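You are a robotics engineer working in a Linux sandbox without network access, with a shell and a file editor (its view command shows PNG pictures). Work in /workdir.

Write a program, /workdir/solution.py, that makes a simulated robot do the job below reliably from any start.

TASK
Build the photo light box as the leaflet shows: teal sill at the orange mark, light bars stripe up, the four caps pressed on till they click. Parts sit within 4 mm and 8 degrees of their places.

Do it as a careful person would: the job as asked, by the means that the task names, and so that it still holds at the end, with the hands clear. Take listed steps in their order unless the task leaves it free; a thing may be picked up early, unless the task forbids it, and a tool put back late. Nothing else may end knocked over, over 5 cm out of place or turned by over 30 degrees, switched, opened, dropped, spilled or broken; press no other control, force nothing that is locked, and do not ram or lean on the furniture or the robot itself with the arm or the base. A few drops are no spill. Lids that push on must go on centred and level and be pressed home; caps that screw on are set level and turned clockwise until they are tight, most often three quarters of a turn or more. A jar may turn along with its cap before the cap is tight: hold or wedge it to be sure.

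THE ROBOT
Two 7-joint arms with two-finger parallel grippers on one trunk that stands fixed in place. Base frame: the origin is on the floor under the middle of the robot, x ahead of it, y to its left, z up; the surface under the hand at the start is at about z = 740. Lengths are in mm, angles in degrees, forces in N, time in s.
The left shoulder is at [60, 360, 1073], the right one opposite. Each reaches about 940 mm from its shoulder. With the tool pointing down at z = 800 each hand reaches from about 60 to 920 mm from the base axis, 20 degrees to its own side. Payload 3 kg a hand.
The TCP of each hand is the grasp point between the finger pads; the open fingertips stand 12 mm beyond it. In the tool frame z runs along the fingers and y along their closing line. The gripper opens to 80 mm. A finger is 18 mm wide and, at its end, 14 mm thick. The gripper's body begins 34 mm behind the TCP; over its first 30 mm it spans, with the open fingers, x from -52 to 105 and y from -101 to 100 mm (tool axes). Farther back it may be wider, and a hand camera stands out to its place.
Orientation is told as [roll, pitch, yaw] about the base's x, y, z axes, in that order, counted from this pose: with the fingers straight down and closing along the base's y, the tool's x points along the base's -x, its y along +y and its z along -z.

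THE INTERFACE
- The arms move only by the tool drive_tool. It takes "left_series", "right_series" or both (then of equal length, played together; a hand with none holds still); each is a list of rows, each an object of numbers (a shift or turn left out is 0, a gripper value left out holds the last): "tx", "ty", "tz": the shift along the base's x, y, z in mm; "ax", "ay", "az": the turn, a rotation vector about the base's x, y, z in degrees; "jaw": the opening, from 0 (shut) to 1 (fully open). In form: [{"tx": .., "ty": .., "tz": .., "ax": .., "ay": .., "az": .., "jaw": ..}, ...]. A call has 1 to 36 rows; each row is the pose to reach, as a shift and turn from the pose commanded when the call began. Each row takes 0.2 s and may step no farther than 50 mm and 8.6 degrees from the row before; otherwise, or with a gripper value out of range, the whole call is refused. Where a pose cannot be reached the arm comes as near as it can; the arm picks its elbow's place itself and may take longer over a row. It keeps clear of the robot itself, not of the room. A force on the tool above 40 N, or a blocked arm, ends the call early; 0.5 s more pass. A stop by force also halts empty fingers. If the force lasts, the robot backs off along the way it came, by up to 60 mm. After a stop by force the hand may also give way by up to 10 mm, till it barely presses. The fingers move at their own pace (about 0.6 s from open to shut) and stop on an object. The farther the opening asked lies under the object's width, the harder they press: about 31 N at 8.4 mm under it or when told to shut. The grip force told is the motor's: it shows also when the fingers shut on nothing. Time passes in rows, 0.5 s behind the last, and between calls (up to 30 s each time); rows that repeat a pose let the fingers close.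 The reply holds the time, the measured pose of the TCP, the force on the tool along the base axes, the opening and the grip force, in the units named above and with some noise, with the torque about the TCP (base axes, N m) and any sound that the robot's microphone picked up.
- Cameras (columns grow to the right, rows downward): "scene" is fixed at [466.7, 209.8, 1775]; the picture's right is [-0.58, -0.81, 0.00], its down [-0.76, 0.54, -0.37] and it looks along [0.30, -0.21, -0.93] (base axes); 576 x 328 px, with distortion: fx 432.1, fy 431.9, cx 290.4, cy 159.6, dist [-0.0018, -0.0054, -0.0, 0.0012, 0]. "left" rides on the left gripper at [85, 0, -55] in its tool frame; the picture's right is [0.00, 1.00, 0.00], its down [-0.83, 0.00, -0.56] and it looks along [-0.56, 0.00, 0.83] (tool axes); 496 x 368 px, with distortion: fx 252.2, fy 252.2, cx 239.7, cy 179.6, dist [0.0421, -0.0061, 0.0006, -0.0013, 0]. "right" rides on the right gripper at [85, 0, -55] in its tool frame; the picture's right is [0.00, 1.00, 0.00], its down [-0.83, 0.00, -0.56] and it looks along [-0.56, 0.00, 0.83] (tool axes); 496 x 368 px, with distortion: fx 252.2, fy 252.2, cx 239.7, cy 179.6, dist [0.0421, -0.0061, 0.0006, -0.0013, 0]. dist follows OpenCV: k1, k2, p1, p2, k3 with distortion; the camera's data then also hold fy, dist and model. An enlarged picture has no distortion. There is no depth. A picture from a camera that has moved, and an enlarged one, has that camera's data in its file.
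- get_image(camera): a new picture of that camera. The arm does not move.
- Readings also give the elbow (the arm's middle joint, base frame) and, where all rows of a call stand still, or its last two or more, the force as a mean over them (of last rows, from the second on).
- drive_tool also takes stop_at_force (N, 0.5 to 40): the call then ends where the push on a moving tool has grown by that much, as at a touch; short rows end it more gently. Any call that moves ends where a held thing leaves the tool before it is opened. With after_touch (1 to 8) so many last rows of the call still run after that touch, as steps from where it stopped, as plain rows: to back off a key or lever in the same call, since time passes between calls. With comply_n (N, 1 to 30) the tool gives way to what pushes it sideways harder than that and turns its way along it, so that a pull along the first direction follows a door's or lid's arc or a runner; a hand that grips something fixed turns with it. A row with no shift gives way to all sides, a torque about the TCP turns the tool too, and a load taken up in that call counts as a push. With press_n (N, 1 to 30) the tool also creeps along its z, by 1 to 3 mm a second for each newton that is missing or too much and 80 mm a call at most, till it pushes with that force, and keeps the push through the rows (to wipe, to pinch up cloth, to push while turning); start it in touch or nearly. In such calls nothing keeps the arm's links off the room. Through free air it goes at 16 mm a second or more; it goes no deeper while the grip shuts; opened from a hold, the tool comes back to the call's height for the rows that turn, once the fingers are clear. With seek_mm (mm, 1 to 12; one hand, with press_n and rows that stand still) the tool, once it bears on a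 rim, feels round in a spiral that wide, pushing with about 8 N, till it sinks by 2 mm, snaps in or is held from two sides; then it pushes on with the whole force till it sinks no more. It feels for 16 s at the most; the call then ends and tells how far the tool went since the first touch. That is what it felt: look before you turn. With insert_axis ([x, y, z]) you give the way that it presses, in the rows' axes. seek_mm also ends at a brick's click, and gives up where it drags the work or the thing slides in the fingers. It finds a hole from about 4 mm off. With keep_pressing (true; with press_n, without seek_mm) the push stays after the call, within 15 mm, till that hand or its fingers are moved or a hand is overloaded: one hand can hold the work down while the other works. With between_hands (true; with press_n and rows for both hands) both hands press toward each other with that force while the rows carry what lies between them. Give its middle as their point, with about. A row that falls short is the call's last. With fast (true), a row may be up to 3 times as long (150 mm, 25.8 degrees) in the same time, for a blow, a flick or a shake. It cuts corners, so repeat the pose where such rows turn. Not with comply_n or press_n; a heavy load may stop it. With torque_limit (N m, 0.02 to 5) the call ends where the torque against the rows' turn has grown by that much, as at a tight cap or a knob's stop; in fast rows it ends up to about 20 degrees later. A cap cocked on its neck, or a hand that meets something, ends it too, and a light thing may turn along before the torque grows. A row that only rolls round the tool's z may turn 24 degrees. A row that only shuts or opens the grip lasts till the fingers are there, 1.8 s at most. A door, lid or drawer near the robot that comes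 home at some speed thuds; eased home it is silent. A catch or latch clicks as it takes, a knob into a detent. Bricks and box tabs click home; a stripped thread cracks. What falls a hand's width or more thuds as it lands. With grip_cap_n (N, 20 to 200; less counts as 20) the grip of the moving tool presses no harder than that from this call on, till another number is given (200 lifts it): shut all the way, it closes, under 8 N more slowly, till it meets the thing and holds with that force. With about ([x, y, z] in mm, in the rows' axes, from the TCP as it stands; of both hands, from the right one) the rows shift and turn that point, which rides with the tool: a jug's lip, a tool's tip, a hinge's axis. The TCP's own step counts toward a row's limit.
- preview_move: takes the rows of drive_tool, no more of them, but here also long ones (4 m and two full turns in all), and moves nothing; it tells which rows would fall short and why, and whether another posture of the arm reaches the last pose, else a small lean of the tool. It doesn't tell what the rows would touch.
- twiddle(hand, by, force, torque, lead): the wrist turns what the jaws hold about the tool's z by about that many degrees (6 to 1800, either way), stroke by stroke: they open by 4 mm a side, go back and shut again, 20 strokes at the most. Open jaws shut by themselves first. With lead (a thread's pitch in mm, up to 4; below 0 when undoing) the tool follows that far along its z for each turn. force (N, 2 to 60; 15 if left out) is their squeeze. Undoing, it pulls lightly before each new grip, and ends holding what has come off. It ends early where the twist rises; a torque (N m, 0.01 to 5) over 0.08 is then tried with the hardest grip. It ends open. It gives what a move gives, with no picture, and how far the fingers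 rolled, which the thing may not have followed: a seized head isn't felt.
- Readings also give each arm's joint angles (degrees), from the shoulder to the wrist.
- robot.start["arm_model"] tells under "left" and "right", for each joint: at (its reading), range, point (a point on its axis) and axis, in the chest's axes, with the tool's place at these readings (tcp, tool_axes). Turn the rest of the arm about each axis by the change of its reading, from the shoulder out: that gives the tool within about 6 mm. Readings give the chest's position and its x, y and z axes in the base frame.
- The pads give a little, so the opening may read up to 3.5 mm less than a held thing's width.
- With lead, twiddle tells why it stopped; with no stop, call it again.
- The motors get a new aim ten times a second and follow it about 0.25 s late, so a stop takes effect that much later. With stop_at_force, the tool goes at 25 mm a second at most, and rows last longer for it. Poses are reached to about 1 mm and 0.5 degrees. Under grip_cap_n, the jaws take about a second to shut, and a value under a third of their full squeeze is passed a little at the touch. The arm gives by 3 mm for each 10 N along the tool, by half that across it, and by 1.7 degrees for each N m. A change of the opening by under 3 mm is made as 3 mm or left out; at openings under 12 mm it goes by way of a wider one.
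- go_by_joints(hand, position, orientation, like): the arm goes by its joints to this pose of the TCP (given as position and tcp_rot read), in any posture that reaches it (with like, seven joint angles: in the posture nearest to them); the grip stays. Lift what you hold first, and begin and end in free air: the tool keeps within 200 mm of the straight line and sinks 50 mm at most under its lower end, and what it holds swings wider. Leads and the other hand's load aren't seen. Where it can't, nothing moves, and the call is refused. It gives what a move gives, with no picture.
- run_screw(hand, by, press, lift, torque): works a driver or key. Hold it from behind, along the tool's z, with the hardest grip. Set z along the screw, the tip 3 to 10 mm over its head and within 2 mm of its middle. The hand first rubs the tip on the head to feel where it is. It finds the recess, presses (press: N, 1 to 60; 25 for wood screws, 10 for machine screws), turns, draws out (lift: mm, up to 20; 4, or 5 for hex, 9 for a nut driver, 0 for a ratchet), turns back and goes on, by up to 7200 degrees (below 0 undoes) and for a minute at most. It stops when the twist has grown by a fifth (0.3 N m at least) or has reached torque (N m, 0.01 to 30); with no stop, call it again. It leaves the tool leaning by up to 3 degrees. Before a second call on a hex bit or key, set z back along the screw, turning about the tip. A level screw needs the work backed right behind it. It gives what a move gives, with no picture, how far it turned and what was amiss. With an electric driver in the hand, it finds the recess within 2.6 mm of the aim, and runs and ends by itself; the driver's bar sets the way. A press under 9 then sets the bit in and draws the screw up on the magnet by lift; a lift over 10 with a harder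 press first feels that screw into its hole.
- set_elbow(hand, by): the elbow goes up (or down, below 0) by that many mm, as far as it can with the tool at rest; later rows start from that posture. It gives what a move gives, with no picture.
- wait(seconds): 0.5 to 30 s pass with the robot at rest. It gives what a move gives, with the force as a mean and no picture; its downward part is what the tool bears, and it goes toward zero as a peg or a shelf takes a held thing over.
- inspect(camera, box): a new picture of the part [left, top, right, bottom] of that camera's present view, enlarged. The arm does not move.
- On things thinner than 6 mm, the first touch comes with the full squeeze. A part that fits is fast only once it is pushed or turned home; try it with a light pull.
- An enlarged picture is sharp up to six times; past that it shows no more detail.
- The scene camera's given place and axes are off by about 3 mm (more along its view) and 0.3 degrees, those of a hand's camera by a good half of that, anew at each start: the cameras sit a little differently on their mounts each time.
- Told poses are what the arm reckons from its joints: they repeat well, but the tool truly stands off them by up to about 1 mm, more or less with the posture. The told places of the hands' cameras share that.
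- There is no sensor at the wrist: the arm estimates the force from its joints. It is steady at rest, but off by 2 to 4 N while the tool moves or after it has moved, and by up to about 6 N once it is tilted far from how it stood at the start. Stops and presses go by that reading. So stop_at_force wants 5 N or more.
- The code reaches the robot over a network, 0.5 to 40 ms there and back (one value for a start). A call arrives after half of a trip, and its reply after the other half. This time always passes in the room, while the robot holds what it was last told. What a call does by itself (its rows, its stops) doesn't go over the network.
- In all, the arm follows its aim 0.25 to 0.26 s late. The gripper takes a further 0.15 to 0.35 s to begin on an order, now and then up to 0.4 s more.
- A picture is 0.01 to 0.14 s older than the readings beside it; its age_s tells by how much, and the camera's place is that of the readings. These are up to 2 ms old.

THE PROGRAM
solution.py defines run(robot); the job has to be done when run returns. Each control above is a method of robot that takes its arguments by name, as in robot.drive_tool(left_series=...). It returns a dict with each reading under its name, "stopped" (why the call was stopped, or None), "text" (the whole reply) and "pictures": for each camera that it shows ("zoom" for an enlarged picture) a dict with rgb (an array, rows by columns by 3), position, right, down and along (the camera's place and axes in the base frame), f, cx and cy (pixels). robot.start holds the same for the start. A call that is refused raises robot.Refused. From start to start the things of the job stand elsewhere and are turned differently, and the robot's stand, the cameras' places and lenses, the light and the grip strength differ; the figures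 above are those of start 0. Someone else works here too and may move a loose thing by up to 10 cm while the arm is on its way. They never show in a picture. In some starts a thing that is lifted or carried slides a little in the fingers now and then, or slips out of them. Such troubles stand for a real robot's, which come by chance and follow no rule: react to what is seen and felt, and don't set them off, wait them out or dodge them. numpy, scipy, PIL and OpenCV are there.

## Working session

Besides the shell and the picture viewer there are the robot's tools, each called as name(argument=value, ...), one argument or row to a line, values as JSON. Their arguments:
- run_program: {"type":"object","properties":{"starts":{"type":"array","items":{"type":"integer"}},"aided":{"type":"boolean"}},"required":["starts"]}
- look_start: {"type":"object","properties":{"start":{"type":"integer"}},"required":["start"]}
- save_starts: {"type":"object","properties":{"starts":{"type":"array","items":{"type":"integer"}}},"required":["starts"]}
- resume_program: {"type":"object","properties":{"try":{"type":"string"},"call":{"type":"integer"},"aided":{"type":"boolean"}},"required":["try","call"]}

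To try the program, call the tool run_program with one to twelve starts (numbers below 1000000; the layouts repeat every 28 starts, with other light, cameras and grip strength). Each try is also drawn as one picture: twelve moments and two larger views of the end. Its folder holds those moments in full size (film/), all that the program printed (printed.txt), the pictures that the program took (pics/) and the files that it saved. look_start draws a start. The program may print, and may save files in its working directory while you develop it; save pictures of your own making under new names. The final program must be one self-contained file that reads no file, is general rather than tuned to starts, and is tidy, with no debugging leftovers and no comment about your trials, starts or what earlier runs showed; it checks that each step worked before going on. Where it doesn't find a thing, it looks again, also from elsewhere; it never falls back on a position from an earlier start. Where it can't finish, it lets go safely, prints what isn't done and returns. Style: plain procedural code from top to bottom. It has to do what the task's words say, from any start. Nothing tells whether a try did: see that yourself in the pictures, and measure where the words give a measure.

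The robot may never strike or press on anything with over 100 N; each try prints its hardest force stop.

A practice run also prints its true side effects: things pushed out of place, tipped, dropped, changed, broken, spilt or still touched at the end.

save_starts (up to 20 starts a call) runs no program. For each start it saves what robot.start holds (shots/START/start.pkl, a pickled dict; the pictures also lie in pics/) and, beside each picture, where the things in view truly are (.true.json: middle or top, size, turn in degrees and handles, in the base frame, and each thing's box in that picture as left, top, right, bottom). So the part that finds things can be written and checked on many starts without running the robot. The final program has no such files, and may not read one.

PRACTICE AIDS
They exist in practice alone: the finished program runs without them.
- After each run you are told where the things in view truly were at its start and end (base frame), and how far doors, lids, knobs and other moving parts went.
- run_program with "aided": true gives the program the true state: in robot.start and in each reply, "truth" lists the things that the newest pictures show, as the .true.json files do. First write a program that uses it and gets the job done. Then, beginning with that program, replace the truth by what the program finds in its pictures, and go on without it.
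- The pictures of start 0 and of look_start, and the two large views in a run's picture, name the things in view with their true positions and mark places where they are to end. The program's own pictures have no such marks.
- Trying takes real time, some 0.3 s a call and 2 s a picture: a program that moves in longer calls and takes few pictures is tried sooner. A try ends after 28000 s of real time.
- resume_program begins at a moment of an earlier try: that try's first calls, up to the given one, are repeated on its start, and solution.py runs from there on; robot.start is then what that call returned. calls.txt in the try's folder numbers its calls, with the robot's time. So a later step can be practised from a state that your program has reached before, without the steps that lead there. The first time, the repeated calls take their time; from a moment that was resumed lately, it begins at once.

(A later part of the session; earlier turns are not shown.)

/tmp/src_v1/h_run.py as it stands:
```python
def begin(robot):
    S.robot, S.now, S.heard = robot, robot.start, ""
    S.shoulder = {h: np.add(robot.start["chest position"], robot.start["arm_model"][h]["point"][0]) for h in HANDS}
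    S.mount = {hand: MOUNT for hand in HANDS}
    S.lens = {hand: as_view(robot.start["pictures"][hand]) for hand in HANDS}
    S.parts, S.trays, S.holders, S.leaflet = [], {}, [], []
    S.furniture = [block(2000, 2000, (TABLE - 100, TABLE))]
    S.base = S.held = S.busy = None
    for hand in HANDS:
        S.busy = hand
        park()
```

```bash
cd /workdir && cat src/e_look.py
```

```text
# ---------------------------------------------------------------- looking

MOUNT = pose((85, 0, -55), (0, -33.82, 0)) @ spun(90)       # a hand's camera in the tool frame
FINGER_EDGES = np.vstack([rows for s in SIGNS for rows in (
    line((9, s * 9.45, -4.5), (9, s * 9.45, 7.5), 12), line((9, s * 3, 9.5), (9, s * 9.5, 9.5), 6),
    line((-9, s * 3, -5.6), (-9, s * 9, -5.6), 6), line((9, s * 3, -5.6), (9, s * 9, -5.6), 6))])
ON_TABLE = np.array([1.0, 1, 0, 0, 0, 1])


def as_view(shot):
    eye = pose(shot["position"])
    eye[:3, :3] = Rotation.from_matrix(np.c_[shot["right"], shot["down"], shot["along"]]).as_matrix()
    return dict(image=shot["rgb"].astype(np.float32), eye=eye, f=shot["f"], cx=shot["cx"], cy=shot["cy"],
                dist=shot.get("dist"))


def foreseen(hand, T):
    """The view that the hand's camera has at that tool pose."""
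    return dict(S.lens[hand], eye=T @ S.mount[hand])


def cover(hand, T, subjects):
    """All that may hide the subjects from the hand's camera at that tool pose."""
    load = [] if any(part is S.held for part in subjects) else carried(hand)
    return S.holders + part_solids(subjects) + moved(T, finger_solids(opening(hand)) + load)


def picture(hand, subjects, points=None, margin=0.0):
    """A new picture of some parts, enlarged as far as these points and a margin about them allow."""
    view = foreseen(hand, tool(hand))
    size = np.array(view["image"].shape[1::-1])
    low, high = np.zeros(2), size * 1.0
    if points is not None:
        pixels = project(view, points)
        border = margin * view["f"] / norm(points - view["eye"][:3, 3])[:, None]
        low, high = np.clip((pixels - border).min(0), 0, size), np.clip((pixels + border).max(0), 0, size)
    half = size / 2 * np.clip(((high - low) / size).max(), 1 / 6, 1)
    if half[0] > 0.45 * size[0]:
        view = as_view(act("get_image", camera=hand)["pictures"][hand])
    else:
        middle = np.clip((low + high) / 2, half, size - half)
        box = [int(v) for v in np.r_[middle - half, middle + half].round()]
        view = as_view(act("inspect", camera=hand, box=box)["pictures"]["zoom"])
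    T = view["eye"] @ inv(MOUNT)
    T[:3, 3] = S.now[hand + "_position"]
    return dict(view, tool=T, eye=T @ S.mount[hand], opening=opening(hand), cover=cover(hand, T, subjects))


def corners(solids, grow=0.0):
    signs = np.array([(i, j, k) for i in SIGNS for j in SIGNS for k in SIGNS])
    return np.vstack([put(at, signs * (half + grow)) for at, half, _ in solids])


def viewpoint(hand, near, points, subjects, slab=None, shun=None):
    """A tool pose near the given one and turned alike, from which most of the points are to be seen.

    slab: the pose of a thin plate that must not be seen edge on; shun: a pose to keep well aside from.
    """
    steps = (0, -30, 30, -60, 60, -100, 100)
    shifts = np.array([(x, y, z) for x in steps for y in steps for z in (0, 25, 50, 90)], float)
    shifts = shifts[np.argsort(norm(shifts), kind="stable")]
    poses = np.array([pose(s + S.attempt % 3 * np.array([-8, 8, 12])) @ near for s in shifts])
    usable = in_reach(hand, poses, 2) & (clearance(hand, poses, opening(hand), carried(hand)) > 10)
    if slab is not None:
        usable &= np.abs((inv(slab) @ poses @ S.mount[hand])[:, 1, 3]) > 25
    if shun is not None:
        ray = unit(points.mean(0) - (shun @ S.mount[hand])[:3, 3])
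        usable &= norm(np.cross(poses[:, :3, 3] - shun[:3, 3], ray)) > 55
    best, most = None, -np.inf
    for T, length in zip(poses[usable], norm(shifts[usable])):
        if 1 - length / 400 < most:
            break
        view = foreseen(hand, T)
        seen = inside(view, project(view, points), 18)
        seen[seen] = ~hidden(view["eye"][:3, 3], points[seen], cover(hand, T, subjects), 1.5)
        if seen.mean() - length / 400 > most:
            best, most = T, seen.mean() - length / 400
    if best is None:
        raise Trouble(f"the {hand} hand has no place to look from")
    return best


def nearest_hand(point):
    return min(S.hands, key=lambda hand: norm(point - S.shoulder[hand]))


def heading(hand, point):
    return np.degrees(np.arctan2(*(point - S.shoulder[hand])[1::-1]))


def overlook(point, turn, back=110, height=340):
    """Takes a hand, turned by that much, to where it sees the table about a point from well above."""
    hand = S.busy if S.held else nearest_hand(point)
    facing = flat(point * (1, 1, 0), heading(hand, point) - turn * SIDE[hand])
    travel(hand, drawn_in(hand, facing @ pose((-back, 0, TABLE + height)) @ DOWN))
    if opening(hand) < 75 and not S.held:
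        set_opening(hand, 80)
    rest()
    return hand


# ---------------------------------------------------------------- finding the things

def grain(light):
    """How much the brightness varies even along the direction in which it varies least, as it does on felt."""
    gx, gy = (cv2.Sobel(np.log(light + 0.05), -1, a, 1 - a) for a in (0, 1))
    xx, yy, xy = (cv2.GaussianBlur(term, (0, 0), 2) for term in (gx * gx, gy * gy, gx * gy))
    return np.sqrt(np.maximum(xx + yy - np.hypot(xx - yy, 2 * xy), 0))


def colour_mask(view, name, gain=1.0):
    """Where the picture has the colour of that kind of part; a gain over 1 makes up for glare."""
    image = cv2.GaussianBlur(view["image"], (0, 0), 0.7)
    bright = image[image.min(2) >= np.percentile(image.min(2), 97)].mean(0)
    hue, strength, light = cv2.split(cv2.cvtColor(image * (bright.mean() / bright).astype(np.float32) / 255,
                                                  cv2.COLOR_RGB2HSV))
    light, strength = light / (bright.mean() / 255), gain * strength
    if name == "slate":
        bluish, rough = (hue > 180) & (hue < 270) & (strength > 0.08) & (light < 0.7), grain(light)
        return (bluish & (rough < 0.55 * np.median(np.r_[rough[bluish], np.full(8000, 0.2)]))).astype(np.uint8)
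    return dict(base=(hue > 12) & (hue < 36) & (strength > 0.64) & (light > 0.45),
                rail=(hue > 188) & (hue < 232) & (strength > 0.36) & (light > 0.6 - 0.45 * (strength - 0.36)),
                bar=(hue > 43) & (hue < 70) & (strength > 0.42) & (light > 0.45),
                backdrop=(light < 0.33) & (hue > 150), diffuser=(strength < 0.14) & (light > 0.58),
                sill=(hue > 160) & (hue < 192) & (strength > 0.45),
                cap=(((hue < 9) & (strength > 0.45)) | ((hue > 338) & (strength > 0.27))) & (light > 0.2),
                plinth=(hue > 212) & (hue < 250) & (strength > 0.4) & (light < 0.65),
                walnut=((hue < 32) | (hue > 350)) & (strength > 0.25) & (light < 0.42),
                roof=(strength < 0.14) & (light > 0.66))[name].astype(np.uint8)


def on_plane(view, pixels, z):
    lens = np.array([[view["f"], 0, view["cx"]], [0, view["f"], view["cy"]], [0, 0, 1]])
    dist = None if view["dist"] is None else np.array(view["dist"], float)
    rays = cv2.undistortPoints(np.array(pixels, float).reshape(-1, 1, 2), lens, dist)[:, 0]
    rays = np.c_[rays, np.ones(len(rays))] @ view["eye"][:3, :3].T
    return view["eye"][:3, 3] + rays * ((z - view["eye"][2, 3]) / np.minimum(rays[:, 2:], -1e-3))


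# The patch of colour that gives a part away: its height on the part and the ranges of its length and width.
PATCHES = dict(base=(DECK, (85, 120), (3, 45)), rail=(8, (150, 195), (14, 42)), bar=(10, (66, 95), (2, 14)),
               sill=(20, (115, 170), (1, 50)), cap=(9, (12, 36), (9, 27)), plinth=(22, (36, 68), (32, 60)),
               roof=(8, (150, 190), (108, 145)))
TILTS = dict(plinth=15, roof=3)         # how such a part leans where it lies over a tray's edge


def patches(view, name):
    """Rough poses for the parts of a kind, from the patches of their colour."""
    height, lengths, widths = PATCHES[name]
    found = []
    for gain in (1, 1.2, 1.45, 1.75, 0.85):
        for contour in cv2.findContours(colour_mask(view, name, gain), cv2.RETR_LIST, cv2.CHAIN_APPROX_NONE)[0]:
            if len(contour) < 10:
                continue
            points = on_plane(view, contour, KINDS[name].rest + height)[:, :2]
            middle, (length, width), yaw = cv2.minAreaRect(points.astype(np.float32))
            if width > length:
                length, width, yaw = width, length, yaw + 90
            at = flat((*middle, KINDS[name].rest), yaw)
            poses = [at @ flat((0, s * (87 + width / 2), 0), s * 90) for s in SIGNS] if name == "base" else [at]
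            if lengths[0] < length < lengths[1] and widths[0] < width < widths[1]:
                found += [T for T in poses if all(norm((T - other)[:3, 3]) > 6 for other in found)]
    return found


def marked(view, at):
    """Whether the base, if it stands at that pose, is more orange where its mark should be than beside it."""
    pixels = project(view, put(at, [[(x, y, DECK) for y in range(-45, 46, 5)] for x in (-91, -83)]))
    warmth = sample(view["image"], pixels) @ (1, 0, -1)
    return np.median((warmth[0] - warmth[1]) * inside(view, pixels[0], 1)) > 15


def box_outline(eye):
    """The edges of the base and of all that has been put on it."""
    pieces = [(KINDS[part.kind], part.place) for part in placed(*KINDS)] + [(KINDS["base"], np.eye(4))]
    return (np.vstack([about(piece.outline, inv(at))(eye)[0] for piece, at in pieces]),
            [solid for piece, at in pieces for solid in moved(at, piece.solids)])


def sightings(hand, view, name):
    """The poses at which the picture shows parts of a kind, the clearest first."""
    found, outline = [], box_outline if name == "base" else KINDS[name].outline
    for guess in patches(view, name):
        if hidden(view["eye"][:3, 3], guess[None, :3, 3], S.leaflet, 0)[0]:
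            continue
        close = picture(hand, S.parts, corners(moved(guess, KINDS[name].solids)), 15)
        top = pose(PATCHES[name][0] * UP)
        search = np.array([8, 8, 0, 0, 0, 4 * (KINDS[name].turns < 24)])
        at, support = fit([close], outline, guess, search + (0, 0, 2, 0, 0, 0), search)
        for yaw in range(0, 360, 45) if name in TILTS and support < 0.82 else ():
            tilted = guess @ top @ pose(-2 * UP, put(spun(yaw), (TILTS[name], 0, 0))) @ inv(top)
            search = np.array([5, 5, 2, TILTS[name] / 3, TILTS[name] / 3, search[5]])
            other, better = fit([close], outline, tilted, search, search, top)
            if better > support:
                at, support = other, better
        if support > 0.5 and (name != "base" or marked(close, at)):
            found.append((support, at))
    found = [at for _, at in sorted(found, key=lambda f: -f[0])]
    return [at for k, at in enumerate(found) if all(norm((at - other)[:2, 3]) > 12 for other in found[:k])]


def tray_outline(name):
    (x0, x1), (y0, y1) = TRAYS[name]["x"], TRAYS[name]["y"]
    return fixed([rectangle((x1 - x0) / 2 - 6, (y1 - y0) / 2 - 6, 0, (40, 40), 6, ((x0 + x1) / 2, (y0 + y1) / 2))])


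def find_tray(hand, view, name):
    """A tray's pose, from the two parts in its first rests and from its rim."""
    beams = sorted(sightings(hand, view, name)[:2], key=lambda at: norm(at[:2, 3]))
    guesses = []
    for at in beams:
        at = flat((*at[:2, 3], FELT), yaw_of(at) + 90)
        at = at if at[:2, 0] @ at[:2, 3] > 0 else at @ spun(180)
        guesses += [at @ pose((-x, -y, 0)) for _, x, y in TRAYS[name]["holds"][:2]]
    agreed = [a for a in guesses[:2] for b in guesses[2:] if norm(a[:3, 3] - b[:3, 3]) < 12]
    fits = [fit([view], tray_outline(name), guess, 2 * ON_TABLE, 3 * ON_TABLE) for guess in agreed or guesses]
    tray, support = max(fits, key=lambda f: f[1], default=(None, 0))
    return tray if agreed or support > 0.55 else None


def add_part(name, at, lost=False):
    """Enters a part; its spread tells how far it may lie from where it is thought to be."""
    tilt, height = dict(plinth=(6, 3), roof=(3, 3)).get(name, (0.2, 0.4))
    spread = (6, 4, 0.4, 4.5, 0.2, 1.5) if name in SLABS else (6, 6, height, tilt, tilt, 1.5 * (KINDS[name].turns < 24))
    part = SimpleNamespace(kind=name, at=at, origin=at, spread=np.array(spread), lost=lost, in_hand=None, place=None)
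    S.parts.append(part)
    return part


def add_tray(name, tray):
    """Enters a tray, its holders and the parts to be expected in them."""
    S.trays[name] = tray
    S.furniture += moved(tray, [block(TRAYS[name]["x"], TRAYS[name]["y"], (-8, 0.5))])
    for held, x, y in TRAYS[name]["holds"]:
        at = tray @ flat((x, y, 0), 90)
        S.holders += moved(at, holder_solids(held))
        S.furniture += moved(at, holder_solids(held))
        add_part(held, raised(at, KINDS[held].rest - FELT + S.base.at[2, 3] - TABLE))


def missing(part):
    part.lost = True
    return Trouble(f"the {part.kind} is not where it was")


def placed(*names):
    return [part for part in S.parts if part.kind in names and part.place is not None]


def loose(name):
    return [part for part in S.parts if part.kind == name and part.place is None]


def tray_middle(name):
    return put(S.trays[name], (np.mean(TRAYS[name]["x"]), np.mean(TRAYS[name]["y"]), 0))


def survey():
    """Finds the base and the two trays, and from them where the leaflet stands."""
    for bearing in (20, -20, 50, -50, 0, 35, -35, 70, -70):
        hand = overlook(put(flat((0, 0, TABLE), bearing), (760, 0, 0)), 25 * S.attempt)
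        view = picture(hand, S.parts)
        for name in TRAYS:
            tray = None if name in S.trays else find_tray(hand, view, name)
            if tray is not None:
                S.trays[name] = tray
        for at in sightings(hand, view, "base")[:1] if S.base is None else ():
            S.base = add_part("base", at)
        if S.base and len(S.trays) == 2:
            break
    else:
        raise Trouble("the base and the two trays were not all found")
    forward = unit(sum(tray[:3, 0] for tray in S.trays.values()))
    S.bench = flat((0, 0, TABLE), np.degrees(np.arctan2(forward[1], forward[0])))
    rims = put(inv(S.bench), corners([solid for name, tray in S.trays.items() for solid in moved(
        tray, [block(TRAYS[name]["x"], TRAYS[name]["y"], 0)])]))
    S.front, S.back = rims[:, 0].min(), rims[:, 0].max()
    for edge, s in zip((rims[:, 1].min(), rims[:, 1].max()), SIGNS):       # what stands beside the trays is unknown
        S.furniture += moved(S.bench, [block((S.front, S.back), (edge + 170 * s, edge + 400 * s), (0, 290))])
    leaflet = S.bench @ pose((S.back + 10, 0, 0), (0, 28, 0))
    S.furniture += moved(leaflet, [block((0, 100), 900, (0, 340))])
    S.leaflet = moved(leaflet, [block((50, 100), 900, (0, 340))])
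    S.hands = [hand for hand in HANDS if norm((S.base.at[:3, 3] - S.shoulder[hand])[:2]) < 900
               or any(hand == nearest_hand(tray_middle(name)) for name in TRAYS)]


def take_stock(name):
    """Looks at a tray once more, for its exact place and for the parts that lie loose on it."""
    wanted = TRAYS[name]["loose"]
    for turn in (0, 90, 45):
        hand = overlook(tray_middle(name), turn)
        view = picture(hand, S.parts)
        if not loose(name):
            tray = find_tray(hand, view, name)
            add_tray(name, S.trays[name] if tray is None else tray)
        for lying, count in wanted.items():
            for at in sightings(hand, view, lying) if len(loose(lying)) < count else ():
                if len(loose(lying)) < count and all(norm(part.at[:2, 3] - at[:2, 3]) > 14 for part in loose(lying)):
                    add_part(lying, at if lying in TILTS else flat((*at[:2, 3], S.base.at[2, 3] + 8), yaw_of(at)))
        if all(len(loose(lying)) == count for lying, count in wanted.items()):
            return
    for lying, count in wanted.items():
        while len(loose(lying)) < count:
            add_part(lying, pose(tray_middle(name)), lost=True)


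def calibrate(hand):
    """Finds how the hand's camera sits, from its own fingers and from the base seen from three sides."""
    looks = []
    for turn in (160, 80, 0):
        facing = flat(S.base.at[:3, 3], heading(hand, S.base.at[:3, 3]) - turn * SIDE[hand])
        travel(hand, drawn_in(hand, facing @ pose((-35, 0, 255)) @ DOWN))
        set_opening(hand, 80)
        view = picture(hand, [S.base], corners(moved(S.base.at, [block(95, 95, (DECK, DECK))])), 6)
        at, support = fit([view], KINDS["base"].outline, S.base.at, (8, 8, 6, 0.5, 0.5, 3), (10, 10, 5, 0, 0, 2))
        if support < 0.5 or any(norm(at[:2, 3] - T[:2, 3]) > 16 for _, _, T in looks):
            raise missing(S.base)
        looks.append((view, KINDS["base"].outline, at))
    rows = FINGER_EDGES + np.sign(FINGER_EDGES) * (0, opening(hand) / 2, 0, 0, 0, 0)
    views = [dict(picture(hand, [], put(tool(hand), rows[s * rows[:, 1] > 0, :3]), 8), cover=[]) for s in SIGNS]
    at, support = fit(views, fixed([rows]), views[0]["tool"], (4, 4, 4, 0.4, 0.4, 0.4), (5, 5, 5, 0, 0, 0))
    looks += [(view, fixed([rows]), at) for view in views if support > 0.4]
    matches = []
    for index, (view, outline, at) in enumerate(looks):
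        points = edge_points(view, outline, at)
        offset, clear = nearest_edges(points, 0.4)
        matches.append((view, points["rows"], points["pixels"] + offset[:, None] * points["across"], points["across"],
                        np.sqrt(clear) / max(points["scale"] / 4, 1), index < 3))

    def misfit(x):
        base = flat((*looks[2][2][:2, 3], TABLE), yaw_of(looks[2][2])) @ pose(x[6:9], x[9:12])
        errors = [x / np.r_[3, 3, 3, 0.3, 0.3, 0.3, 9, 9, 1.5, 0.2, 0.2, 3, np.full(9, 0.2)]]
        for index, (view, rows, pixels, across, weight, on_base) in enumerate(matches):
            at = pose(x[12 + 3 * index:15 + 3 * index]) @ base if on_base else view["tool"]
            seen = project(dict(view, eye=view["tool"] @ MOUNT @ pose(x[:3], x[3:6])), put(at, rows[:, :3]))
            error = dot(seen - pixels, across)[:, 0] * weight
            errors.append(error / np.sqrt(1 + np.abs(error)))
        return np.concatenate(errors), base

    x = least_squares(lambda x: misfit(x)[0], np.zeros(21)).x
    S.mount[hand] = MOUNT @ pose(x[:3], x[3:6])
    base = misfit(x)[1]
    S.base.at = flat(base[:3, 3], yaw_of(base))
```

```bash
cd /workdir && cat src/e_lost.py src/h_run.py
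```

```text
# ---------------------------------------------------------------- finding a part again, however it lies

LOOK_ALIKE = [("diffuser", "roof", "base"), ("backdrop", "bar", "plinth"),
              ("post",) + SLABS + BEAMS, ("slate", "base", "roof") + PANELS]
OVER = pose(turn=(180, 0, 0))
# Parts that are known by a patch on one face: the patch's colour and its shape.
MARKS = dict(plinth=[("plinth", drum(24, (21.9, 22))), ("walnut", drum(27, (0, 20)))],
             bar=[("bar", block(40, 3, (9.9, 10))), ("diffuser", block(58, 6, (0, 0.1))),
                  ("slate", block(80, (10.9, 11), (1, 9)))])


def region_of(view, solid):
    region = np.zeros(view["image"].shape[:2], np.uint8)
    cv2.fillConvexPoly(region, cv2.convexHull(project(view, corners([solid], 2)).round().astype(np.int32)), 1)
    return region > 0


def evidence(view, part, colour):
    """For each pixel, how much it speaks for the part. A post is known by its streaks, any other by a colour."""
    if colour in view:
        return view[colour]
    scale = view["f"] / (view["eye"][2, 3] - TABLE)
    if part.kind == "post":
        gx, gy = (slope.mean(2) for slope in slopes(view, 0.7))
        signs = np.dstack([gx * gx - gy * gy, 2 * gx * gy]) / (gx * gx + gy * gy + 25 ** 2)[..., None]
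    else:
        signs = 2 * colour_mask(view, colour).astype(np.float32) - 1
        spot = put(inv(S.bench), on_plane(view, np.indices(signs.shape[::-1]).T, TABLE))[:, 0].reshape(signs.shape)
        signs[(spot < S.front - (10 if colour == "walnut" else 70)) | (spot > S.back + 60)] = 0
    alike = next((names for names in LOOK_ALIKE if colour in names[:3]), ()) + (part.kind, "post")
    for other in S.parts:
        for solid in moved(other.at, KINDS[other.kind].solids) if not other.lost else ():
            region = region_of(view, solid)
            if other.kind in alike:
                signs[region] = 0
            elif part.kind != "post":
                signs[region] = np.maximum(signs[region], -0.15)
    for solid in moved(view["tool"], finger_solids(view["opening"])):
        signs[region_of(view, solid)] = 0
    signs[[0, -1]] = signs[:, [0, -1]] = 0
    view[colour] = cv2.GaussianBlur(signs, (0, 0), (2.0 if part.kind == "post" else 1.0) * scale)
    return view[colour]


def skin(solid, count):
    """Points spread evenly over a solid about its middle, and their normals."""
    _, half, is_round = solid
    spots = 2 * ((np.arange(count)[:, None] * (0.8192, 0.6710, 0.5497) + 0.37) % 1) - 1
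    axis = np.searchsorted(np.cumsum(1 / half) / (1 / half).sum(), (np.arange(count) + 0.5) / count)
    normals = np.eye(3)[axis] * np.sign(spots)
    spots = np.where(normals != 0, normals, spots)
    if is_round:
        spots[:, :2] = unit(spots[:, :2]) * np.abs(spots[:, :2]).max(1, keepdims=True)
        normals[axis < 2] = spots[axis < 2] * (1, 1, 0)
    return spots * half, normals


def agreement(view, signs, name, mark, poses):
    """From -1 to 1, how well the evidence agrees with a solid of the part at each of these poses of its middle."""
    middles, turns = poses[:, :3, 3], poses[:, :3, :3]
    ray = unit(view["eye"][:3, 3] - middles)
    if name == "post":
        axis = middles[:, None] + np.linspace(-58, 58, 10)[:, None] * turns[:, None, :, 2]
        side = np.cross(ray, turns[:, :, 2])
        x, y = unit(np.diff(project(view, axis[:, [0, -1]]), axis=1)).transpose(2, 0, 1)
        streaks = [dot(sample(signs, project(view, axis + offset * unit(side)[:, None])),
                       np.dstack([y * y - x * x, -2 * x * y])).mean((1, 2)) for offset in (-8, -3, 3, 8)]
        return (np.min(streaks, 0) + np.mean(streaks, 0) / 3) * np.minimum(4 * norm(side), 1)
    points, normals = skin(mark, 150)
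    offset = (mark[0] - KINDS[name].solids[0][0])[:3, 3]
    facing = np.maximum(ray[:, None] @ turns @ normals.T, 0)[:, 0] * (normals @ offset >= 0)
    seen = sample(signs, project(view, middles[:, None] + (points + offset) @ turns.transpose(0, 2, 1)))
    return (facing * seen).sum(1) / np.sqrt(facing.sum(1) * 75 + 1)


def rough_poses(part, views, near, radius, colour, mark):
    """Some poses, within a radius of a point, at which the part explains the pictures well."""
    random = np.random.default_rng(0)
    at, half, is_round = KINDS[part.kind].solids[0]
    signs = [evidence(view, part, colour) for view in views]
    room, found, many = S.furniture[:-1] + part_solids([part]), [], 12000
    tries = np.tile(np.eye(4), (many, 1, 1))
    tilts = np.radians(random.choice([0, 0, 0, 0, 20, 45, 70, 80, 90, 90, 90], many))
    tries[:, :3, :3] = Rotation.from_euler("ZXZ", np.c_[random.uniform(0, 7, many), tilts,
                                                        random.integers(0, 4, many) * np.pi / 2]).as_matrix()
    tries = tries @ OVER if mark[0][2, 3] < at[2, 3] else tries
    heights = TABLE + np.abs(tries[:, 2, :3]) @ half + random.exponential(22, many)
    for k, view in enumerate(views):
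        odds = norm(signs[k]) ** 2 if part.kind == "post" else np.maximum(signs[k], 0)
        pixels = np.c_[np.nonzero(odds + 1)[::-1]]
        within = norm(on_plane(view, pixels, heights.mean()) - near) < 2 * radius + 200
        odds = (odds.ravel().astype(float) + 1e-6) * within
        picks = pixels[random.choice(len(odds), len(heights[k::len(views)]), p=odds / odds.sum())]
        tries[k::len(views), :3, 3] = on_plane(view, picks, heights[k::len(views), None])

    def shape(poses):
        return poses[:, :3, :3] * half @ poses[:, :3, :3].transpose(0, 2, 1)

    def merit(poses):
        score = np.mean([agreement(view, s, part.kind, mark, poses) for view, s in zip(views, signs)], 0)
        score -= 0.05 * (norm((poses[:, :3, 3] - near)[:, :2]) / radius) ** 4
        for other in found:
            apart, unlike = norm(poses[:, :3, 3] - other[:3, 3]), norm(norm(shape(poses) - shape(other[None])))
            score -= apart < half.max() if is_round else apart + unlike < half.max() / 2
        best = np.argsort(-score)[:400]
        gap = gaps(poses[best, None], half[None] * (0.8 if is_round else 1), room)
        return best[np.argsort(0.01 * np.maximum(np.abs(gap) - 4, 0) - score[best])]

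    for _ in range(2 if is_round or part.kind in MARKS else 3):
        poses = tries
        for size in 0.78 ** np.arange(14):
            best = merit(poses)[:int(15 + 120 * size)]
            noise = random.normal(size=(1200, 6)) * random.uniform(0.2, 1.3, (1200, 1)) * size
            noise[:len(best)] = 0
            poses = poses[np.resize(best, 1200)]
            poses[:, :3, 3] += noise[:, :3] * (3 + half.max() / 10)
            poses[:, :3, :3] = poses[:, :3, :3] @ Rotation.from_rotvec(noise[:, 3:] * 0.25).as_matrix()
        found.append(poses[0])
    return [T @ inv(at) for T in found]


def ways_to_lie(name, at):
    """Poses that are hard to tell from this one by colour alone."""
    middle, _, is_round = KINDS[name].solids[0]
    centre = at @ middle
    level = pose(centre[:3, 3])
    level[:3, :3] = np.c_[centre[:3, 0], unit(np.cross(UP, centre[:3, 0])), np.zeros(3)]
    level[:3, 2] = np.cross(level[:3, 0], level[:3, 1])
    poses = [centre, centre @ OVER]
    if is_round:
        level = pose(centre[:3, 3])
        poses += [level, level @ OVER] + [level @ spun(yaw) @ pose(turn=(0, 90, 0)) for yaw in range(0, 360, 45)]
    elif name in BEAMS + ("sill",):
        poses += [level @ pose(turn=(roll, 0, 0)) for roll in range(-90, 270, 30)]
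    elif name == "post":
        poses = [T @ pose(z * UP) for T in poses for z in (-12, -4, 4, 12)]
        if abs(centre[2, 2]) > 0.7:
            poses += [pose((*centre[:2, 3], z)) @ middle for z in (FELT - 4, TABLE + DECK)]
        poses = [T @ spun(yaw) for T in poses for yaw in (0, 45)]
    lowest = dict(post=-0.7, bar=-2, cap=-2, plinth=-2).get(name, -0.01)
    return [T @ inv(middle) for T in poses if T[2, 2] > lowest]


def marks_of(name):
    return MARKS.get(name, [(name, KINDS[name].solids[0])])


def telltale(part, views, at):
    """How well that shows which tells this pose from like ones: a post's pin, any other part's colours."""
    if part.kind == "post":
        return fit(views, pin_outline, at, np.full(6, 0.3))[1]
    middle = (at @ KINDS[part.kind].solids[0][0])[None]
    return np.mean([agreement(view, evidence(view, part, colour), part.kind, mark, middle)[0]
                    for view in views for colour, mark in marks_of(part.kind)])


def best_fit(part, views, guess):
    """The best fit of the part near a guess, in a pose that none of its like takes up; and its merit."""
    kind = KINDS[part.kind]
    middle, half, is_round = kind.solids[0]
    search = np.r_[4, 4, 4, np.minimum(np.degrees(4 / np.sqrt(half @ half - half ** 2)), 20)]
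    search[5] *= kind.turns < 24
    fits = [fit(views, kind.outline, T, search, search, middle) for T in ways_to_lie(part.kind, guess)]
    others = S.furniture[:1] + part_solids([other for other in S.parts if other.kind != part.kind])
    room = gaps(np.array([[T @ middle] for T, _ in fits]), half[None] * (0.7 if is_round else 1), others)
    return max(((T, (support + 0.3 * telltale(part, views, T)) * (gap > -4)) for (T, support), gap in zip(fits, room)),
               key=lambda f: f[1])


def looks_at(point, subjects, margin, turns):
    """For each set of points, pictures of it from the sides that these turns of the hand give."""
    views = []
    for turn in turns:
        hand = overlook(point, turn + 10 * (S.attempt % 2))
        views.append([picture(hand, [], points, margin) for points in subjects])
    return list(zip(*views))


def find_again(part):
    """Looks for a lost part, first about its last place, then on the trays and between them."""
    kind, part.lost = KINDS[part.kind], True
    spots = sorted([tray_middle(name) for name in TRAYS] + [S.base.at[:3, 3]], key=lambda s: norm(s - part.at[:3, 3]))
    found = []
    for near, radius in [(np.r_[part.at[:2, 3], TABLE], 130)] + [(spot, 220) for spot in spots]:
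        views, = looks_at(near, [near + ring(radius, 0, 12)[:, :3]], 20, (0, 70, 140))
        guesses = [best_fit(part, views, T)[0] for colour, mark in marks_of(part.kind)
                   for T in rough_poses(part, views, near, radius, colour, mark)]
        if norm(part.origin[:2, 3] - near[:2]) < radius:
            guesses.append(best_fit(part, views, part.origin)[0])
        closer = looks_at(near, [corners(moved(T, kind.solids)) for T in guesses], 15, (140, 70, 0))
        found += [best_fit(part, views, T) for views, T in zip(closer, guesses)]
        at, merit = max(found, key=lambda f: f[1])
        if merit > 0.55:
            break
    if merit < 0.42:
        raise Trouble(f"the {part.kind} was not found")
    part.at, part.lost, part.spread = at, False, np.array([3, 3, 2, 2, 2, 2.0 * (kind.turns < 24)])


def find_base_again():
    """Looks for the base after it has been moved; what stands on it has gone along."""
    for turn in (0, 45, 90, 135):
        hand = overlook(S.base.at[:3, 3], turn)
        for at in sightings(hand, picture(hand, S.parts), "base")[:1]:
            at = flat((*at[:2, 3], S.base.at[2, 3]), yaw_of(at))
            for part in placed(*KINDS):
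                part.at = at @ inv(S.base.at) @ part.at
            S.base.at, S.base.lost = at, False
            return
    raise Trouble("the base was not found")


# ---------------------------------------------------------------- the job

def begin(robot):
    S.robot, S.now, S.heard, S.attempt = robot, robot.start, [], 0
    S.shoulder = {h: np.add(robot.start["chest position"], robot.start["arm_model"][h]["point"][0]) for h in HANDS}
    S.hands, S.mount = HANDS, {hand: MOUNT for hand in HANDS}
    S.lens = {hand: as_view(robot.start["pictures"][hand]) for hand in HANDS}
    S.parts, S.trays, S.holders, S.leaflet = [], {}, [], []
    S.furniture = [block(2000, 2000, (TABLE - 100, TABLE))]
    S.base = S.held = S.busy = S.plan = None


def park_both():
    for hand in sorted(HANDS, key=lambda hand: hand != S.busy):
        S.busy = hand
        park(hand)


def back_off():
    """After a mishap: notes a part that is gone from the fingers, and lifts the hand clear."""
    hand = S.busy
    if hand is None:
        return
    act("wait", seconds=1.5)
    if S.held and not holding(hand):
        S.held.lost = True
        let_go(hand)
    elif not S.held and opening(hand) < 15:
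        set_opening(hand, 26)
    if norm((tool(other_hand(hand)) - parking(other_hand(hand)))[:3, 3]) > 30:
        withdraw(other_hand(hand))
    if tool(hand)[2, 3] < TABLE + 280:
        shift(hand, (40 if S.held else 90) * UP, 8, stop_at_force=25)


def persist(step, *arguments):
    """Does a step; after a mishap it backs off, looks for the base if that has moved, and tries again."""
    for S.attempt in range(12):
        try:
            if S.attempt:
                back_off()
            if S.base and S.base.lost:
                find_base_again()
            return step(*arguments)
        except Stuck:
            raise
        except Trouble as trouble:
            print(f"Trying again: {trouble}.")
            last = trouble
    raise last


def open_places(name):
    """The places for a kind of part that are still empty, the farthest first."""
    places = [place for place in STEPS[name] if all(norm((part.place - place)[:3, 3]) > 1 for part in placed(name))]
    return sorted(places, key=lambda place: -norm((S.base.at @ place)[:2, 3]))


def next_move(name):
    """Plans for the parts of a kind as they were last seen or, if no hand gets at them so, after another look.

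    A part that has dropped onto the base comes before the others; so does a fallen post, while there is room about it.
    """
    for part in loose(name):
        if part.lost:
            find_again(part)
    if not placed(*KINDS):
        draw_base_near()
    down, place = fallen_posts() if name == "post" else [], open_places(name)[0]
    parts = down or [part for part in loose(name) if over_base(part)] or loose(name)
    plan = choose(parts, place)
    if not plan:
        for part in parts:
            find_again(part)
        plan = choose(parts, place) or (down and plan_to_clear(down[0]))
    if not plan:
        raise Stuck(f"no hand can get at the {name}")
    return plan


def install(name):
    """Fills one place with a part of that kind."""
    for _ in range(8):
        if not S.held:
            S.plan = next_move(name)
            if name == "roof":
                measure_opening(S.plan.hand)
            S.plan.action(S.plan)
        if S.held and S.plan.action is salvage:
            stand_up(S.plan)
        if S.held and S.plan.place is None:
            set_down(S.busy, S.plan.spot)
        elif S.held and (S.plan.tries < 4 or name in SLABS):
            return seat(S.plan)
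        elif S.held:
            set_down(S.busy, free_spot(S.busy, S.held, [inv(S.held.in_hand)])[0])
    raise Trouble(f"the {name} does not come to lie so that it can be put in")


def build():
    """Goes through the leaflet's steps. A part that others hem in waits till they are in, as long as it still fits."""
    for step in STEPS:
        for name in [late for late in LATEST if LATEST[late] == step] + [step]:
            try:
                while open_places(name):
                    persist(install, name)
            except Stuck:
                if name != step or name not in LATEST:
                    raise
                print(f"The {name} is hemmed in, so it is put in later than the leaflet shows.")


def retire():
    """Puts back what is still in the hand and takes the hands out of the way."""
    if S.held:
        set_down(S.busy, S.held.origin)
    park_both()


def run(robot):
    begin(robot)
    try:
        persist(park_both)
        persist(survey)
        for hand in S.hands:
            persist(calibrate, hand)
        for name in TRAYS:
            persist(take_stock, name)
        build()
        print("The light box is built.")
    except Trouble as trouble:
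        left = [name for name in STEPS if len(placed(name)) < len(STEPS[name])]
        print(f"Stopped, as {trouble}. Not yet in place: {', '.join(left)}.")
    try:
        persist(retire)
    except Trouble as trouble:
        print(f"The hands could not be taken out of the way: {trouble}.")
```

```bash
cd /workdir && cat src/f_plan.py
```

```text
# ---------------------------------------------------------------- choosing a hand and a grip

# How far above its place a part first meets something.
ENTRY = dict(base=0, plinth=12, post=SOCKET_DEPTH, backdrop=POST_TOP - DECK, diffuser=POST_TOP - DECK,
             sill=POST_TOP - DECK, rail=27.5, bar=19.5, cap=9.5, roof=15)
DOUBTFUL = 200                          # the cost of a grip that is tried only where nothing else helps
TIPPED = ("plinth", "post", "cap")      # these can be tipped up between the fingers when they have fallen over
ELBOW_ROOM = 280                        # how near to a fallen post a standing one may be in the way of an arm


def open_width(name, skew=0):
    return KINDS[name].width + (16 if name in SLABS else 14 + abs(skew) / 2)


def hover_height(name):
    return ENTRY[name] + (46 if name in SLABS else 25)


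def grip_of(way, skew=0):
    """The tool's pose in the frame of the part that it holds."""
    return way.pads @ pose(turn=(skew, 0, 0)) @ pose(turn=(0, way.lean, 0)) @ DOWN @ pose(-PAD * UP)


def dip_of(lean):
    """How much lower the fingertips' corners come when the tool leans about the pads."""
    return 9.5 * np.sin(np.radians(abs(lean))) - PAD_TIP * (1 - np.cos(np.radians(lean)))


def ways_to_hold(hand, name):
    """The ways to hold a part: where the pads sit, how the tool leans and what that costs in sureness."""
    tall = name in SLABS or name == "post"
    ways = []
    for lean in (0, -10, 10, -20, 20, -30, 30) + (-40, 40, -45, 45, -50, 50) * (name != "roof"):
        dip = dip_of(lean)
        levels = (0, 6 + dip, 9) if name in BEAMS else (-12, -6, 0, 4) if name in PANELS else dict(
            sill=(0, 4), post=(0,)).get(name, (dip,))
        for along, higher, yaw in product((0, -15, 15, -30, 30, -45, 45) if name in SLABS + BEAMS else (0,), levels,
                                          range(0, 180, 15) if name == "roof" else (0,)):
            cost = (lean / (20 if tall else 12)) ** 2 + (along / 30) ** 2 + (higher - levels[0]) / 4
            pads = flat((along, 0, KINDS[name].grip_height + higher), yaw)
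            ways.append(SimpleNamespace(pads=pads, lean=lean, cost=cost))
    tools = np.array([grip_of(way) for way in ways])
    room = gaps(tools[:, None] @ np.array([s[0] for s in PALM]), np.array([s[1] for s in PALM]), KINDS[name].solids)
    for way, T in zip(ways, tools):
        view = foreseen(hand, T)
        way.cost += 3 * (not inside(view, project(view, KINDS[name].tips), 12).any())
    return [way for way, gap in zip(ways, room) if gap > 2]


def strain(hand, tools, heights):
    """What it costs the arm to stand at these heights above these tool poses."""
    cost = np.zeros(len(tools))
    for height in heights:
        span, twist, _, _ = posture(hand, raised(tools, height))
        here = (np.maximum(span - STRETCH_LIMIT + 30, 0) / 20) ** 2 + (np.maximum(np.abs(twist) - 135, 0) / 15) ** 2
        here += 0.002 * np.abs(twist - 45 * SIDE[hand])
        cost = np.maximum(cost, np.where((span < STRETCH_LIMIT) & (np.abs(twist) < TWIST_LIMIT - 4), here, np.inf))
    return cost


def way_out(pads):
    """The direction, as near to upward as may be, in which open fingers leave a part from these pads."""
    return unit(UP - pads[..., 2:3, 1] * pads[..., :3, 1])


def crowding(hand, part, tools, heights, out=UP, width=None):
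    """What it costs to come so near to other things with open fingers; with a plate, nothing else may get between."""
    width = width or open_width(part.kind)
    gap = np.min([clearance(hand, raised(raised(tools, h, out), 4), width, leave_out=[part]) for h in heights], 0)
    jaws = raised(tools, min(heights), out)[:, None] @ pose(PAD * UP)
    caught = gaps(jaws, np.array([(10, width / 2, 8)]), part_solids([part]) * (part.kind in SLABS)) < 0
    return np.where((gap > 3) & ~caught, (np.maximum(12 - gap, 0) / 4) ** 2, np.inf)


def whim(count):
    """Costs drawn by lot, so that a step that has failed is tried in other ways."""
    return np.random.default_rng(S.attempt).uniform(0, 4 * max(S.attempt - 1, 0), count)


def best_turns(hand, part, at, ways, heights, skews=(0,), falls=(0,)):
    """For each way to hold the part at that pose: the least cost, and the turn, skew and fall that give it."""
    turns = KINDS[part.kind].turns
    options = [(spun(360 * k / turns), skew) for k in range(turns) for skew in skews]
    tools = np.array([at @ turn @ grip_of(way, skew) for way in ways for turn, skew in options])
    out = way_out(np.array([at @ turn @ way.pads for way in ways for turn, _ in options]))
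    base = np.tile([skew ** 2 / max(1.5 * max(skews), 1) for _, skew in options], len(ways))
    base += strain(hand, tools, heights) + whim(len(tools)) + (tools[:, 2, 1] / 0.15) ** 2 * (turns == 24)
    costs = np.full((len(tools), len(falls)), np.inf)
    usable = np.isfinite(base) & (tools[:, 2, 2] < -0.5)
    for column, fall in enumerate(falls if usable.any() else ()):
        costs[usable, column] = base[usable] + fall / 3 + 3 * (fall > 0) + crowding(
            hand, part, tools[usable], {max(h, fall) for h in heights}, out[usable], open_width(part.kind, max(skews)))
    costs = costs.reshape(len(ways), -1)
    return costs.min(1), [options[i // len(falls)] + (falls[i % len(falls)],) for i in costs.argmin(1)]


def plan_for(hand, part, place, afresh=False):
    """The best way for that hand to bring the part to a place on the base: from where it is, or from a fresh grip."""
    name = part.kind
    ways = ways_to_hold(hand, name)
    skews = (0, -4, 4, -8, 8, -12, 12, -16, 16) if name in SLABS else (0,)
    falls = (0, 5, 10, 15, 20, 25, 30, 40, 50) if name in SLABS else (0,)
    top = hover_height(name)
    pick_cost, picks = best_turns(hand, part, part.at, ways, (0, 30, 60), skews)
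    place_cost, places = best_turns(hand, part, S.base.at @ place, ways, (0, top / 2, top), falls=falls)
    cost = np.array([way.cost for way in ways]) + (0 if afresh else pick_cost) + place_cost
    best = cost.argmin()
    return SimpleNamespace(action=fetch, cost=cost[best], hand=hand, part=part, way=ways[best], tries=0,
                           pick_turn=picks[best][0], skew=picks[best][1], place=place @ places[best][0],
                           fall=places[best][2])


def fallen(part):
    return tilt_of(part.at) > 50


def fallen_posts():
    return [post for post in loose("post") if fallen(post)]


def over_base(part):
    return np.abs((inv(S.base.at) @ part.at @ KINDS[part.kind].solids[0][0])[:2, 3]).max() < 95


def distance_to(part, poses):
    return norm((poses - part.at @ KINDS[part.kind].solids[0][0])[..., :2, 3])


def free_spot(hand, part, grips, pitches=(0,), room=14):
    """The best place on a tray for the part, pitched by one of these angles, that allows these grips; and its cost."""
    middle, half, _ = KINDS[part.kind].solids[0]
    half = half + (room - 14, 0, 0)
    lies = [pose(turn=(0, pitch, 0)) for pitch in pitches]
    lies = [raised(lie, np.abs(lie[2, :3]) @ half + S.base.at[2, 3] - TABLE) @ inv(middle) for lie in lies]
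    spots = []
    for name, tray in S.trays.items():
        low, high = np.array([TRAYS[name]["x"], TRAYS[name]["y"]]).T
        poses = np.array([flat((x, y, 0), yaw) for x in range(low[0], high[0], 22) for y in range(low[1], high[1], 22)
                          for yaw in range(0, 360, 45)])
        poses = (poses[:, None] @ lies).reshape(-1, 4, 4)
        centres, extent = (poses @ middle)[:, :2, 3], np.abs(poses[:, :2, :3]) @ half + 10
        poses = tray @ poses[((centres - extent > low) & (centres + extent < high)).all(1)]
        spots += list(poses[gaps((poses @ middle)[:, None], half[None], S.holders + part_solids([part])) > 14])
    spots = np.reshape(spots, (-1, 4, 4))
    for post in () if fallen(part) else fallen_posts():
        spots = spots[distance_to(post, spots) > ELBOW_ROOM]
    cost = norm(spots[:, :3, 3] - part.at[:3, 3]) / 200 + 1 - (spots @ grips[0])[:, :3, 0] @ (part.at @ grips[0])[:3, 0]
    for grip in grips:
        cost += np.where((spots @ grip)[:, 2, 2] < -0.4, strain(hand, spots @ grip, (0, 60)), np.inf)
    spots, cost = spots[np.isfinite(cost)], cost[np.isfinite(cost)]
    if not len(spots):
        return part.origin, np.inf
    cost += sum(crowding(hand, part, spots @ grip, (0,)) for grip in grips)
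    return spots[cost.argmin()], cost.min()


def slanted(height, lean, back, cost=0, pitches=(0,), then=(), roll=0):
    """A way to hold a part from any side; pitches: how it is put down; then: the grips that are to follow."""
    pads = pose(height * UP + put(pose(turn=(0, lean, 0)), back * UP), (roll, 0, 0))
    return SimpleNamespace(pads=pads, lean=lean, cost=cost + back / 3, pitches=pitches, then=list(then))


def ways_to_right(part):
    """The ways to tip a fallen part up by a quarter turn, or else to lay it down where that can be done."""
    post = part.kind == "post"
    height = KINDS["post"].grip_height if post else KINDS[part.kind].solids[0][0][2, 3]
    sides = [(s, back) for s in SIGNS for back in range(3, 10 if part.kind == "cap" else 13, 3)]
    if tilt_of(part.at) > 135:
        tipping = grip_of(slanted(height, -135, 9))
        return [slanted(height, s * 135, back, 0, (-s * 108,)) for s, back in sides] + [
            slanted(height, s * lean, back, 66 - lean / 5, (180,), [spun(90 + s * 90) @ tipping])
            for s, back in sides for lean in range(140, 181, 10)]
    tipping = grip_of(slanted(height, -55 if post else -45, 9))
    holds = [(along, lean, 0) for lean in range(50, 131, 10) for along in (range(10, 126, 15) if post else (height,))]
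    return [slanted(height, s * lean, back, lean / 20, (0,) if post else (-s * 18,))
            for s, back in sides for lean in ((45, 55, 65) if post else (45,))] + [
        slanted(along, s * lean, back, 30 + abs(lean - 90) / 5, (-s * 90,), [spun(90 + s * 90) @ tipping], roll)
        for s, back in sides for along, lean, roll in holds + [(height, 90, 90)] * (not post)]


def plan_to_shift(hand, part, skews=(0,)):
    """The best way for that hand to put the part down in the open, nearer to upright if it has fallen over."""
    ways = ways_to_right(part) if fallen(part) else [
        SimpleNamespace(**vars(way), pitches=(0,), then=[]) for way in ways_to_hold(hand, part.kind)]
    costs, picks = best_turns(hand, part, part.at, ways, (0, 30, 60), skews)
    costs += [way.cost for way in ways]
    best = SimpleNamespace(cost=np.inf)
    for index in np.argsort(costs):
        if costs[index] + 5 >= best.cost:
            break
        spot, cost = free_spot(hand, part, [grip_of(ways[index])] + ways[index].then, ways[index].pitches)
        if costs[index] + cost < best.cost:
            best = SimpleNamespace(action=fetch, cost=costs[index] + cost, hand=hand, part=part, way=ways[index],
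                                   pick_turn=picks[index][0], skew=picks[index][1], place=None, spot=spot)
    return best


def sides_of(name):
    """Frames in the middle of a box-shaped part, turned in all 24 ways, with its half sizes along their axes."""
    middle, half, _ = KINDS[name].solids[0]
    frames = [middle @ pose(turn=turn) for turn in Rotation.create_group("O").as_rotvec(degrees=True)]
    return [(frame, (half @ np.abs(frame[:3, :3])).round(1)) for frame in frames]


def ways_to_grab(part):
    """The ways to take a plate or a beam by any edge from above, with the fingers askew to it if need be."""
    ways = []
    for (frame, (length, width, height)), skew, lean in product(
            sides_of(part.kind), range(-65, 66, 5), (0, -20, 20, -40, 40)):
        askew, plate, lying = pose(turn=(skew, 0, 0)), width < 2, part.at @ frame
        axes, gain = lying @ askew @ pose(turn=(0, lean, 0)), (lying @ askew - lying)[2, 2]
        if width > 15 or axes[2, 2] < 0.55 or (gain < -0.05 if plate else abs(skew) > 30):
            continue
        upright = frame[2, 2] > 0.5 or (frame[2, 2] < -0.5 and part.kind != "bar")
        cost = (skew / (25 if plate else 12)) ** 2 + (lean / 20) ** 2 + 12 * (not upright)
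        for along, depth in product(np.unique(np.linspace(-1, 1, 7) * max(length - 14, 0)),
                                    (3, 6) if height < 2 else (7, 12, 17)):
            edge, bite, slope = frame @ pose((along, 0, height)), depth + dip_of(lean), np.tan(np.radians(skew))
            ways.append(SimpleNamespace(
                edge=edge, skew=skew, lean=lean, depth=depth, upright=upright, rise=2 * height * gain * plate,
                pads=edge @ askew @ pose((0, (0.8 - bite / 2) * slope, PAD_TIP - depth)),
                opening=2 * width + (bite + 2) * abs(slope) + 11,
                cost=cost + (along / 30) ** 2 + 60 / depth + DOUBTFUL * (depth < 12 and abs(skew) > 50)))
    return ways


def plan_to_grab(hand, part, place):
    """The best way for that hand to take a plate or a beam however it lies."""
    best, ways = SimpleNamespace(cost=np.inf), ways_to_grab(part)
    then = plan_for(hand, part, place, afresh=True) if part.kind in SLABS else SimpleNamespace(cost=0)
    tools = np.array([part.at @ grip_of(way) for way in ways])
    costs = strain(hand, tools, (0, 60)) + [way.cost + then.cost for way in ways] + whim(len(ways))
    costs[clearance(hand, raised(tools, 4), 10, leave_out=[part]) < -4] = np.inf
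    for index in np.argsort(costs):
        way = ways[index]
        if costs[index] >= best.cost:
            break
        if gaps(*arm_boxes(hand, tools[[index]], PALM), moved(part.at, KINDS[part.kind].solids))[0] > 3:
            out = way_out(part.at @ way.pads)
            cost = costs[index] + crowding(hand, part, tools[[index]], (0, 25), out, way.opening)[0]
            if cost < best.cost:
                best = SimpleNamespace(action=salvage, cost=cost, hand=hand, part=part, way=way, place=None,
                                       spot=part.at, then=then)
    return best


def plan_to_take(parts, place):
    """The plan to right a fallen part, else to bring one to the place, else to get one out of where it lies badly."""
    standing = [part for part in parts if not fallen(part)]
    for some, planner in (([part for part in parts if fallen(part) and part.kind in TIPPED], plan_to_shift),
                          (standing, lambda hand, part: plan_for(hand, part, place)),
                          ([part for part in standing if part.kind not in SLABS], plan_to_shift),
                          ([part for part in parts if part.kind in ("post", "cap")],
                           lambda hand, part: plan_to_shift(hand, part, (-20, 20, -40, 40))),
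                          ([part for part in parts if part.kind in SLABS + BEAMS],
                           lambda hand, part: plan_to_grab(hand, part, place))):
        plans = [planner(hand, part) for hand in S.hands for part in some]
        if any(np.isfinite(plan.cost) for plan in plans):
            return min(plans, key=lambda plan: plan.cost)
    return None


def ways_to_touch(part):
    """The ways to rest both fingertips, or one of an open hand, on top of the part; the best first."""
    solid = KINDS[part.kind].solids[0]
    points, normals = skin(solid, 400)
    points = (0.7 * points + 0.3 * normals * dot(points, normals))[normals @ part.at[2, :3] > 0.8]
    points = put(part.at @ solid[0], points[::len(points) // 16 + 1])
    leans = [(0, 0, 0)] + [put(spun(way), (lean, 0, 0)) for lean in (18, 36, 52) for way in range(0, 360, 45)]
    turns = np.array([pose(turn=lean) @ spun(yaw) @ DOWN for lean in leans for yaw in range(0, 360, 20)])
    ways = []
    for hand, side in product(S.hands if len(points) else (), (0, -1, 1)):
        tips = (0, 47 * side, PAD + PAD_TIP) - np.clip(10 * turns[:, 2, :3], -1, 1) * (9.5, 7.5 if side else 14.5, 0)
        tools = np.repeat(turns[None], len(points), 0)
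        tools[..., :3, 3] = points[:, None] - np.einsum("nij,nj->ni", turns[:, :3, :3], tips)
        cost = np.add.outer(2 * norm((points - points.mean(0)) / solid[1].max()), 10 * (1 + turns[:, 2, 2])).ravel()
        tools = tools.reshape(-1, 4, 4)
        cost += strain(hand, tools, (0, 50)) + abs(side) + whim(len(tools))
        for height in (6, 25, 50):
            for some in np.array_split(np.flatnonzero(np.isfinite(cost)), 8):
                cost[some[clearance(hand, raised(tools[some], height), 80 * abs(side)) < 4]] = np.inf
        ways += [SimpleNamespace(cost=cost[k], hand=hand, tool=tools[k], opening=80 * abs(side))
                 for k in np.argsort(cost)[:100] if np.isfinite(cost[k])]
    return sorted(ways, key=lambda way: way.cost)


def settled(part, at):
    """How a part that is let go at that pose comes to lie on what is under it."""
    middle, half, _ = KINDS[part.kind].solids[0]
    place, solids = (at @ middle)[:3, 3], S.furniture[:-1] + part_solids([part])
    poses = np.array([pose(place, (*tilt, 0)) for tilt in product(range(-21, 22, 3), repeat=2)])
    poses = poses @ pose(-place) @ at @ middle
    for step in 16 * 0.5 ** np.arange(7):
        poses = raised(poses, np.where(gaps(poses[:, None], half[None], solids) > 0, -step, step)[:, None])
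    return poses[poses[:, 2, 3].argmin()] @ inv(middle)


def sure(plan):
    return plan is not None and plan.cost < DOUBTFUL


def plan_to_drag(part, place):
    """The plan to draw a part with a fingertip along a free way, to where a hand can take it."""
    start, ways = part.at, ways_to_touch(part)
    middle, half, is_round = KINDS[part.kind].solids[0]
    inward, lengthwise = unit(S.shoulder[nearest_hand(start[:3, 3])] - start[:3, 3]), start[:3, half.argmax()]
    lengthwise = unit(lengthwise * (1, 1, 0) + (1e-3, 0, 0))
    shifts = [put(spun(way), length * lengthwise) for length in (45, 80, 120) for way in np.arange(0, 360, 22.5)]
    for by in sorted(shifts, key=lambda by: norm(by) / 60 - 2 * unit(by) @ inward):
        path = np.array([pose(t * by) for t in np.linspace(0, 1, 9)])
        room = gaps((path @ raised(start, 3) @ middle)[:, None], half[None] * (1 - 0.2 * is_round * (1 - UP)),
                    S.furniture[:-1] + part_solids([part]))
        along = put(inv(S.bench), (path[-1] @ start @ middle)[:3, 3])[0]
        if room.min() < min(room[0], 2) - 1.5 or not S.front < along < S.back + 60:
            continue
        way = next((way for way in ways if in_reach(way.hand, path @ way.tool).all() and clearance(
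            way.hand, raised(path @ way.tool, 2), way.opening, leave_out=[part]).min() > 3), None)
        part.at = settled(part, pose(0.85 * by) @ start) if part.kind in SLABS else pose(0.75 * by) @ start
        helps = way and sure(plan_to_take([part], place))
        part.at = start
        if helps:
            return SimpleNamespace(action=drag, part=part, by=by, **vars(way))
    return None


def choose(parts, place):
    plan = plan_to_take(parts, place)
    for part in parts:
        plan = plan if sure(plan) else plan_to_drag(part, place) or plan
    return plan


def plan_to_clear(part):
    """The plan to put the standing post that is nearest to a fallen one out of the way, out of the base if need be."""
    for post in sorted(loose("post") + placed("post"), key=lambda post: distance_to(part, post.at)):
        if not fallen(post) and distance_to(part, post.at) < ELBOW_ROOM - 10:
            plan = min((plan_to_shift(hand, post) for hand in S.hands), key=lambda plan: plan.cost)
            if np.isfinite(plan.cost):
                return plan
    return None
```

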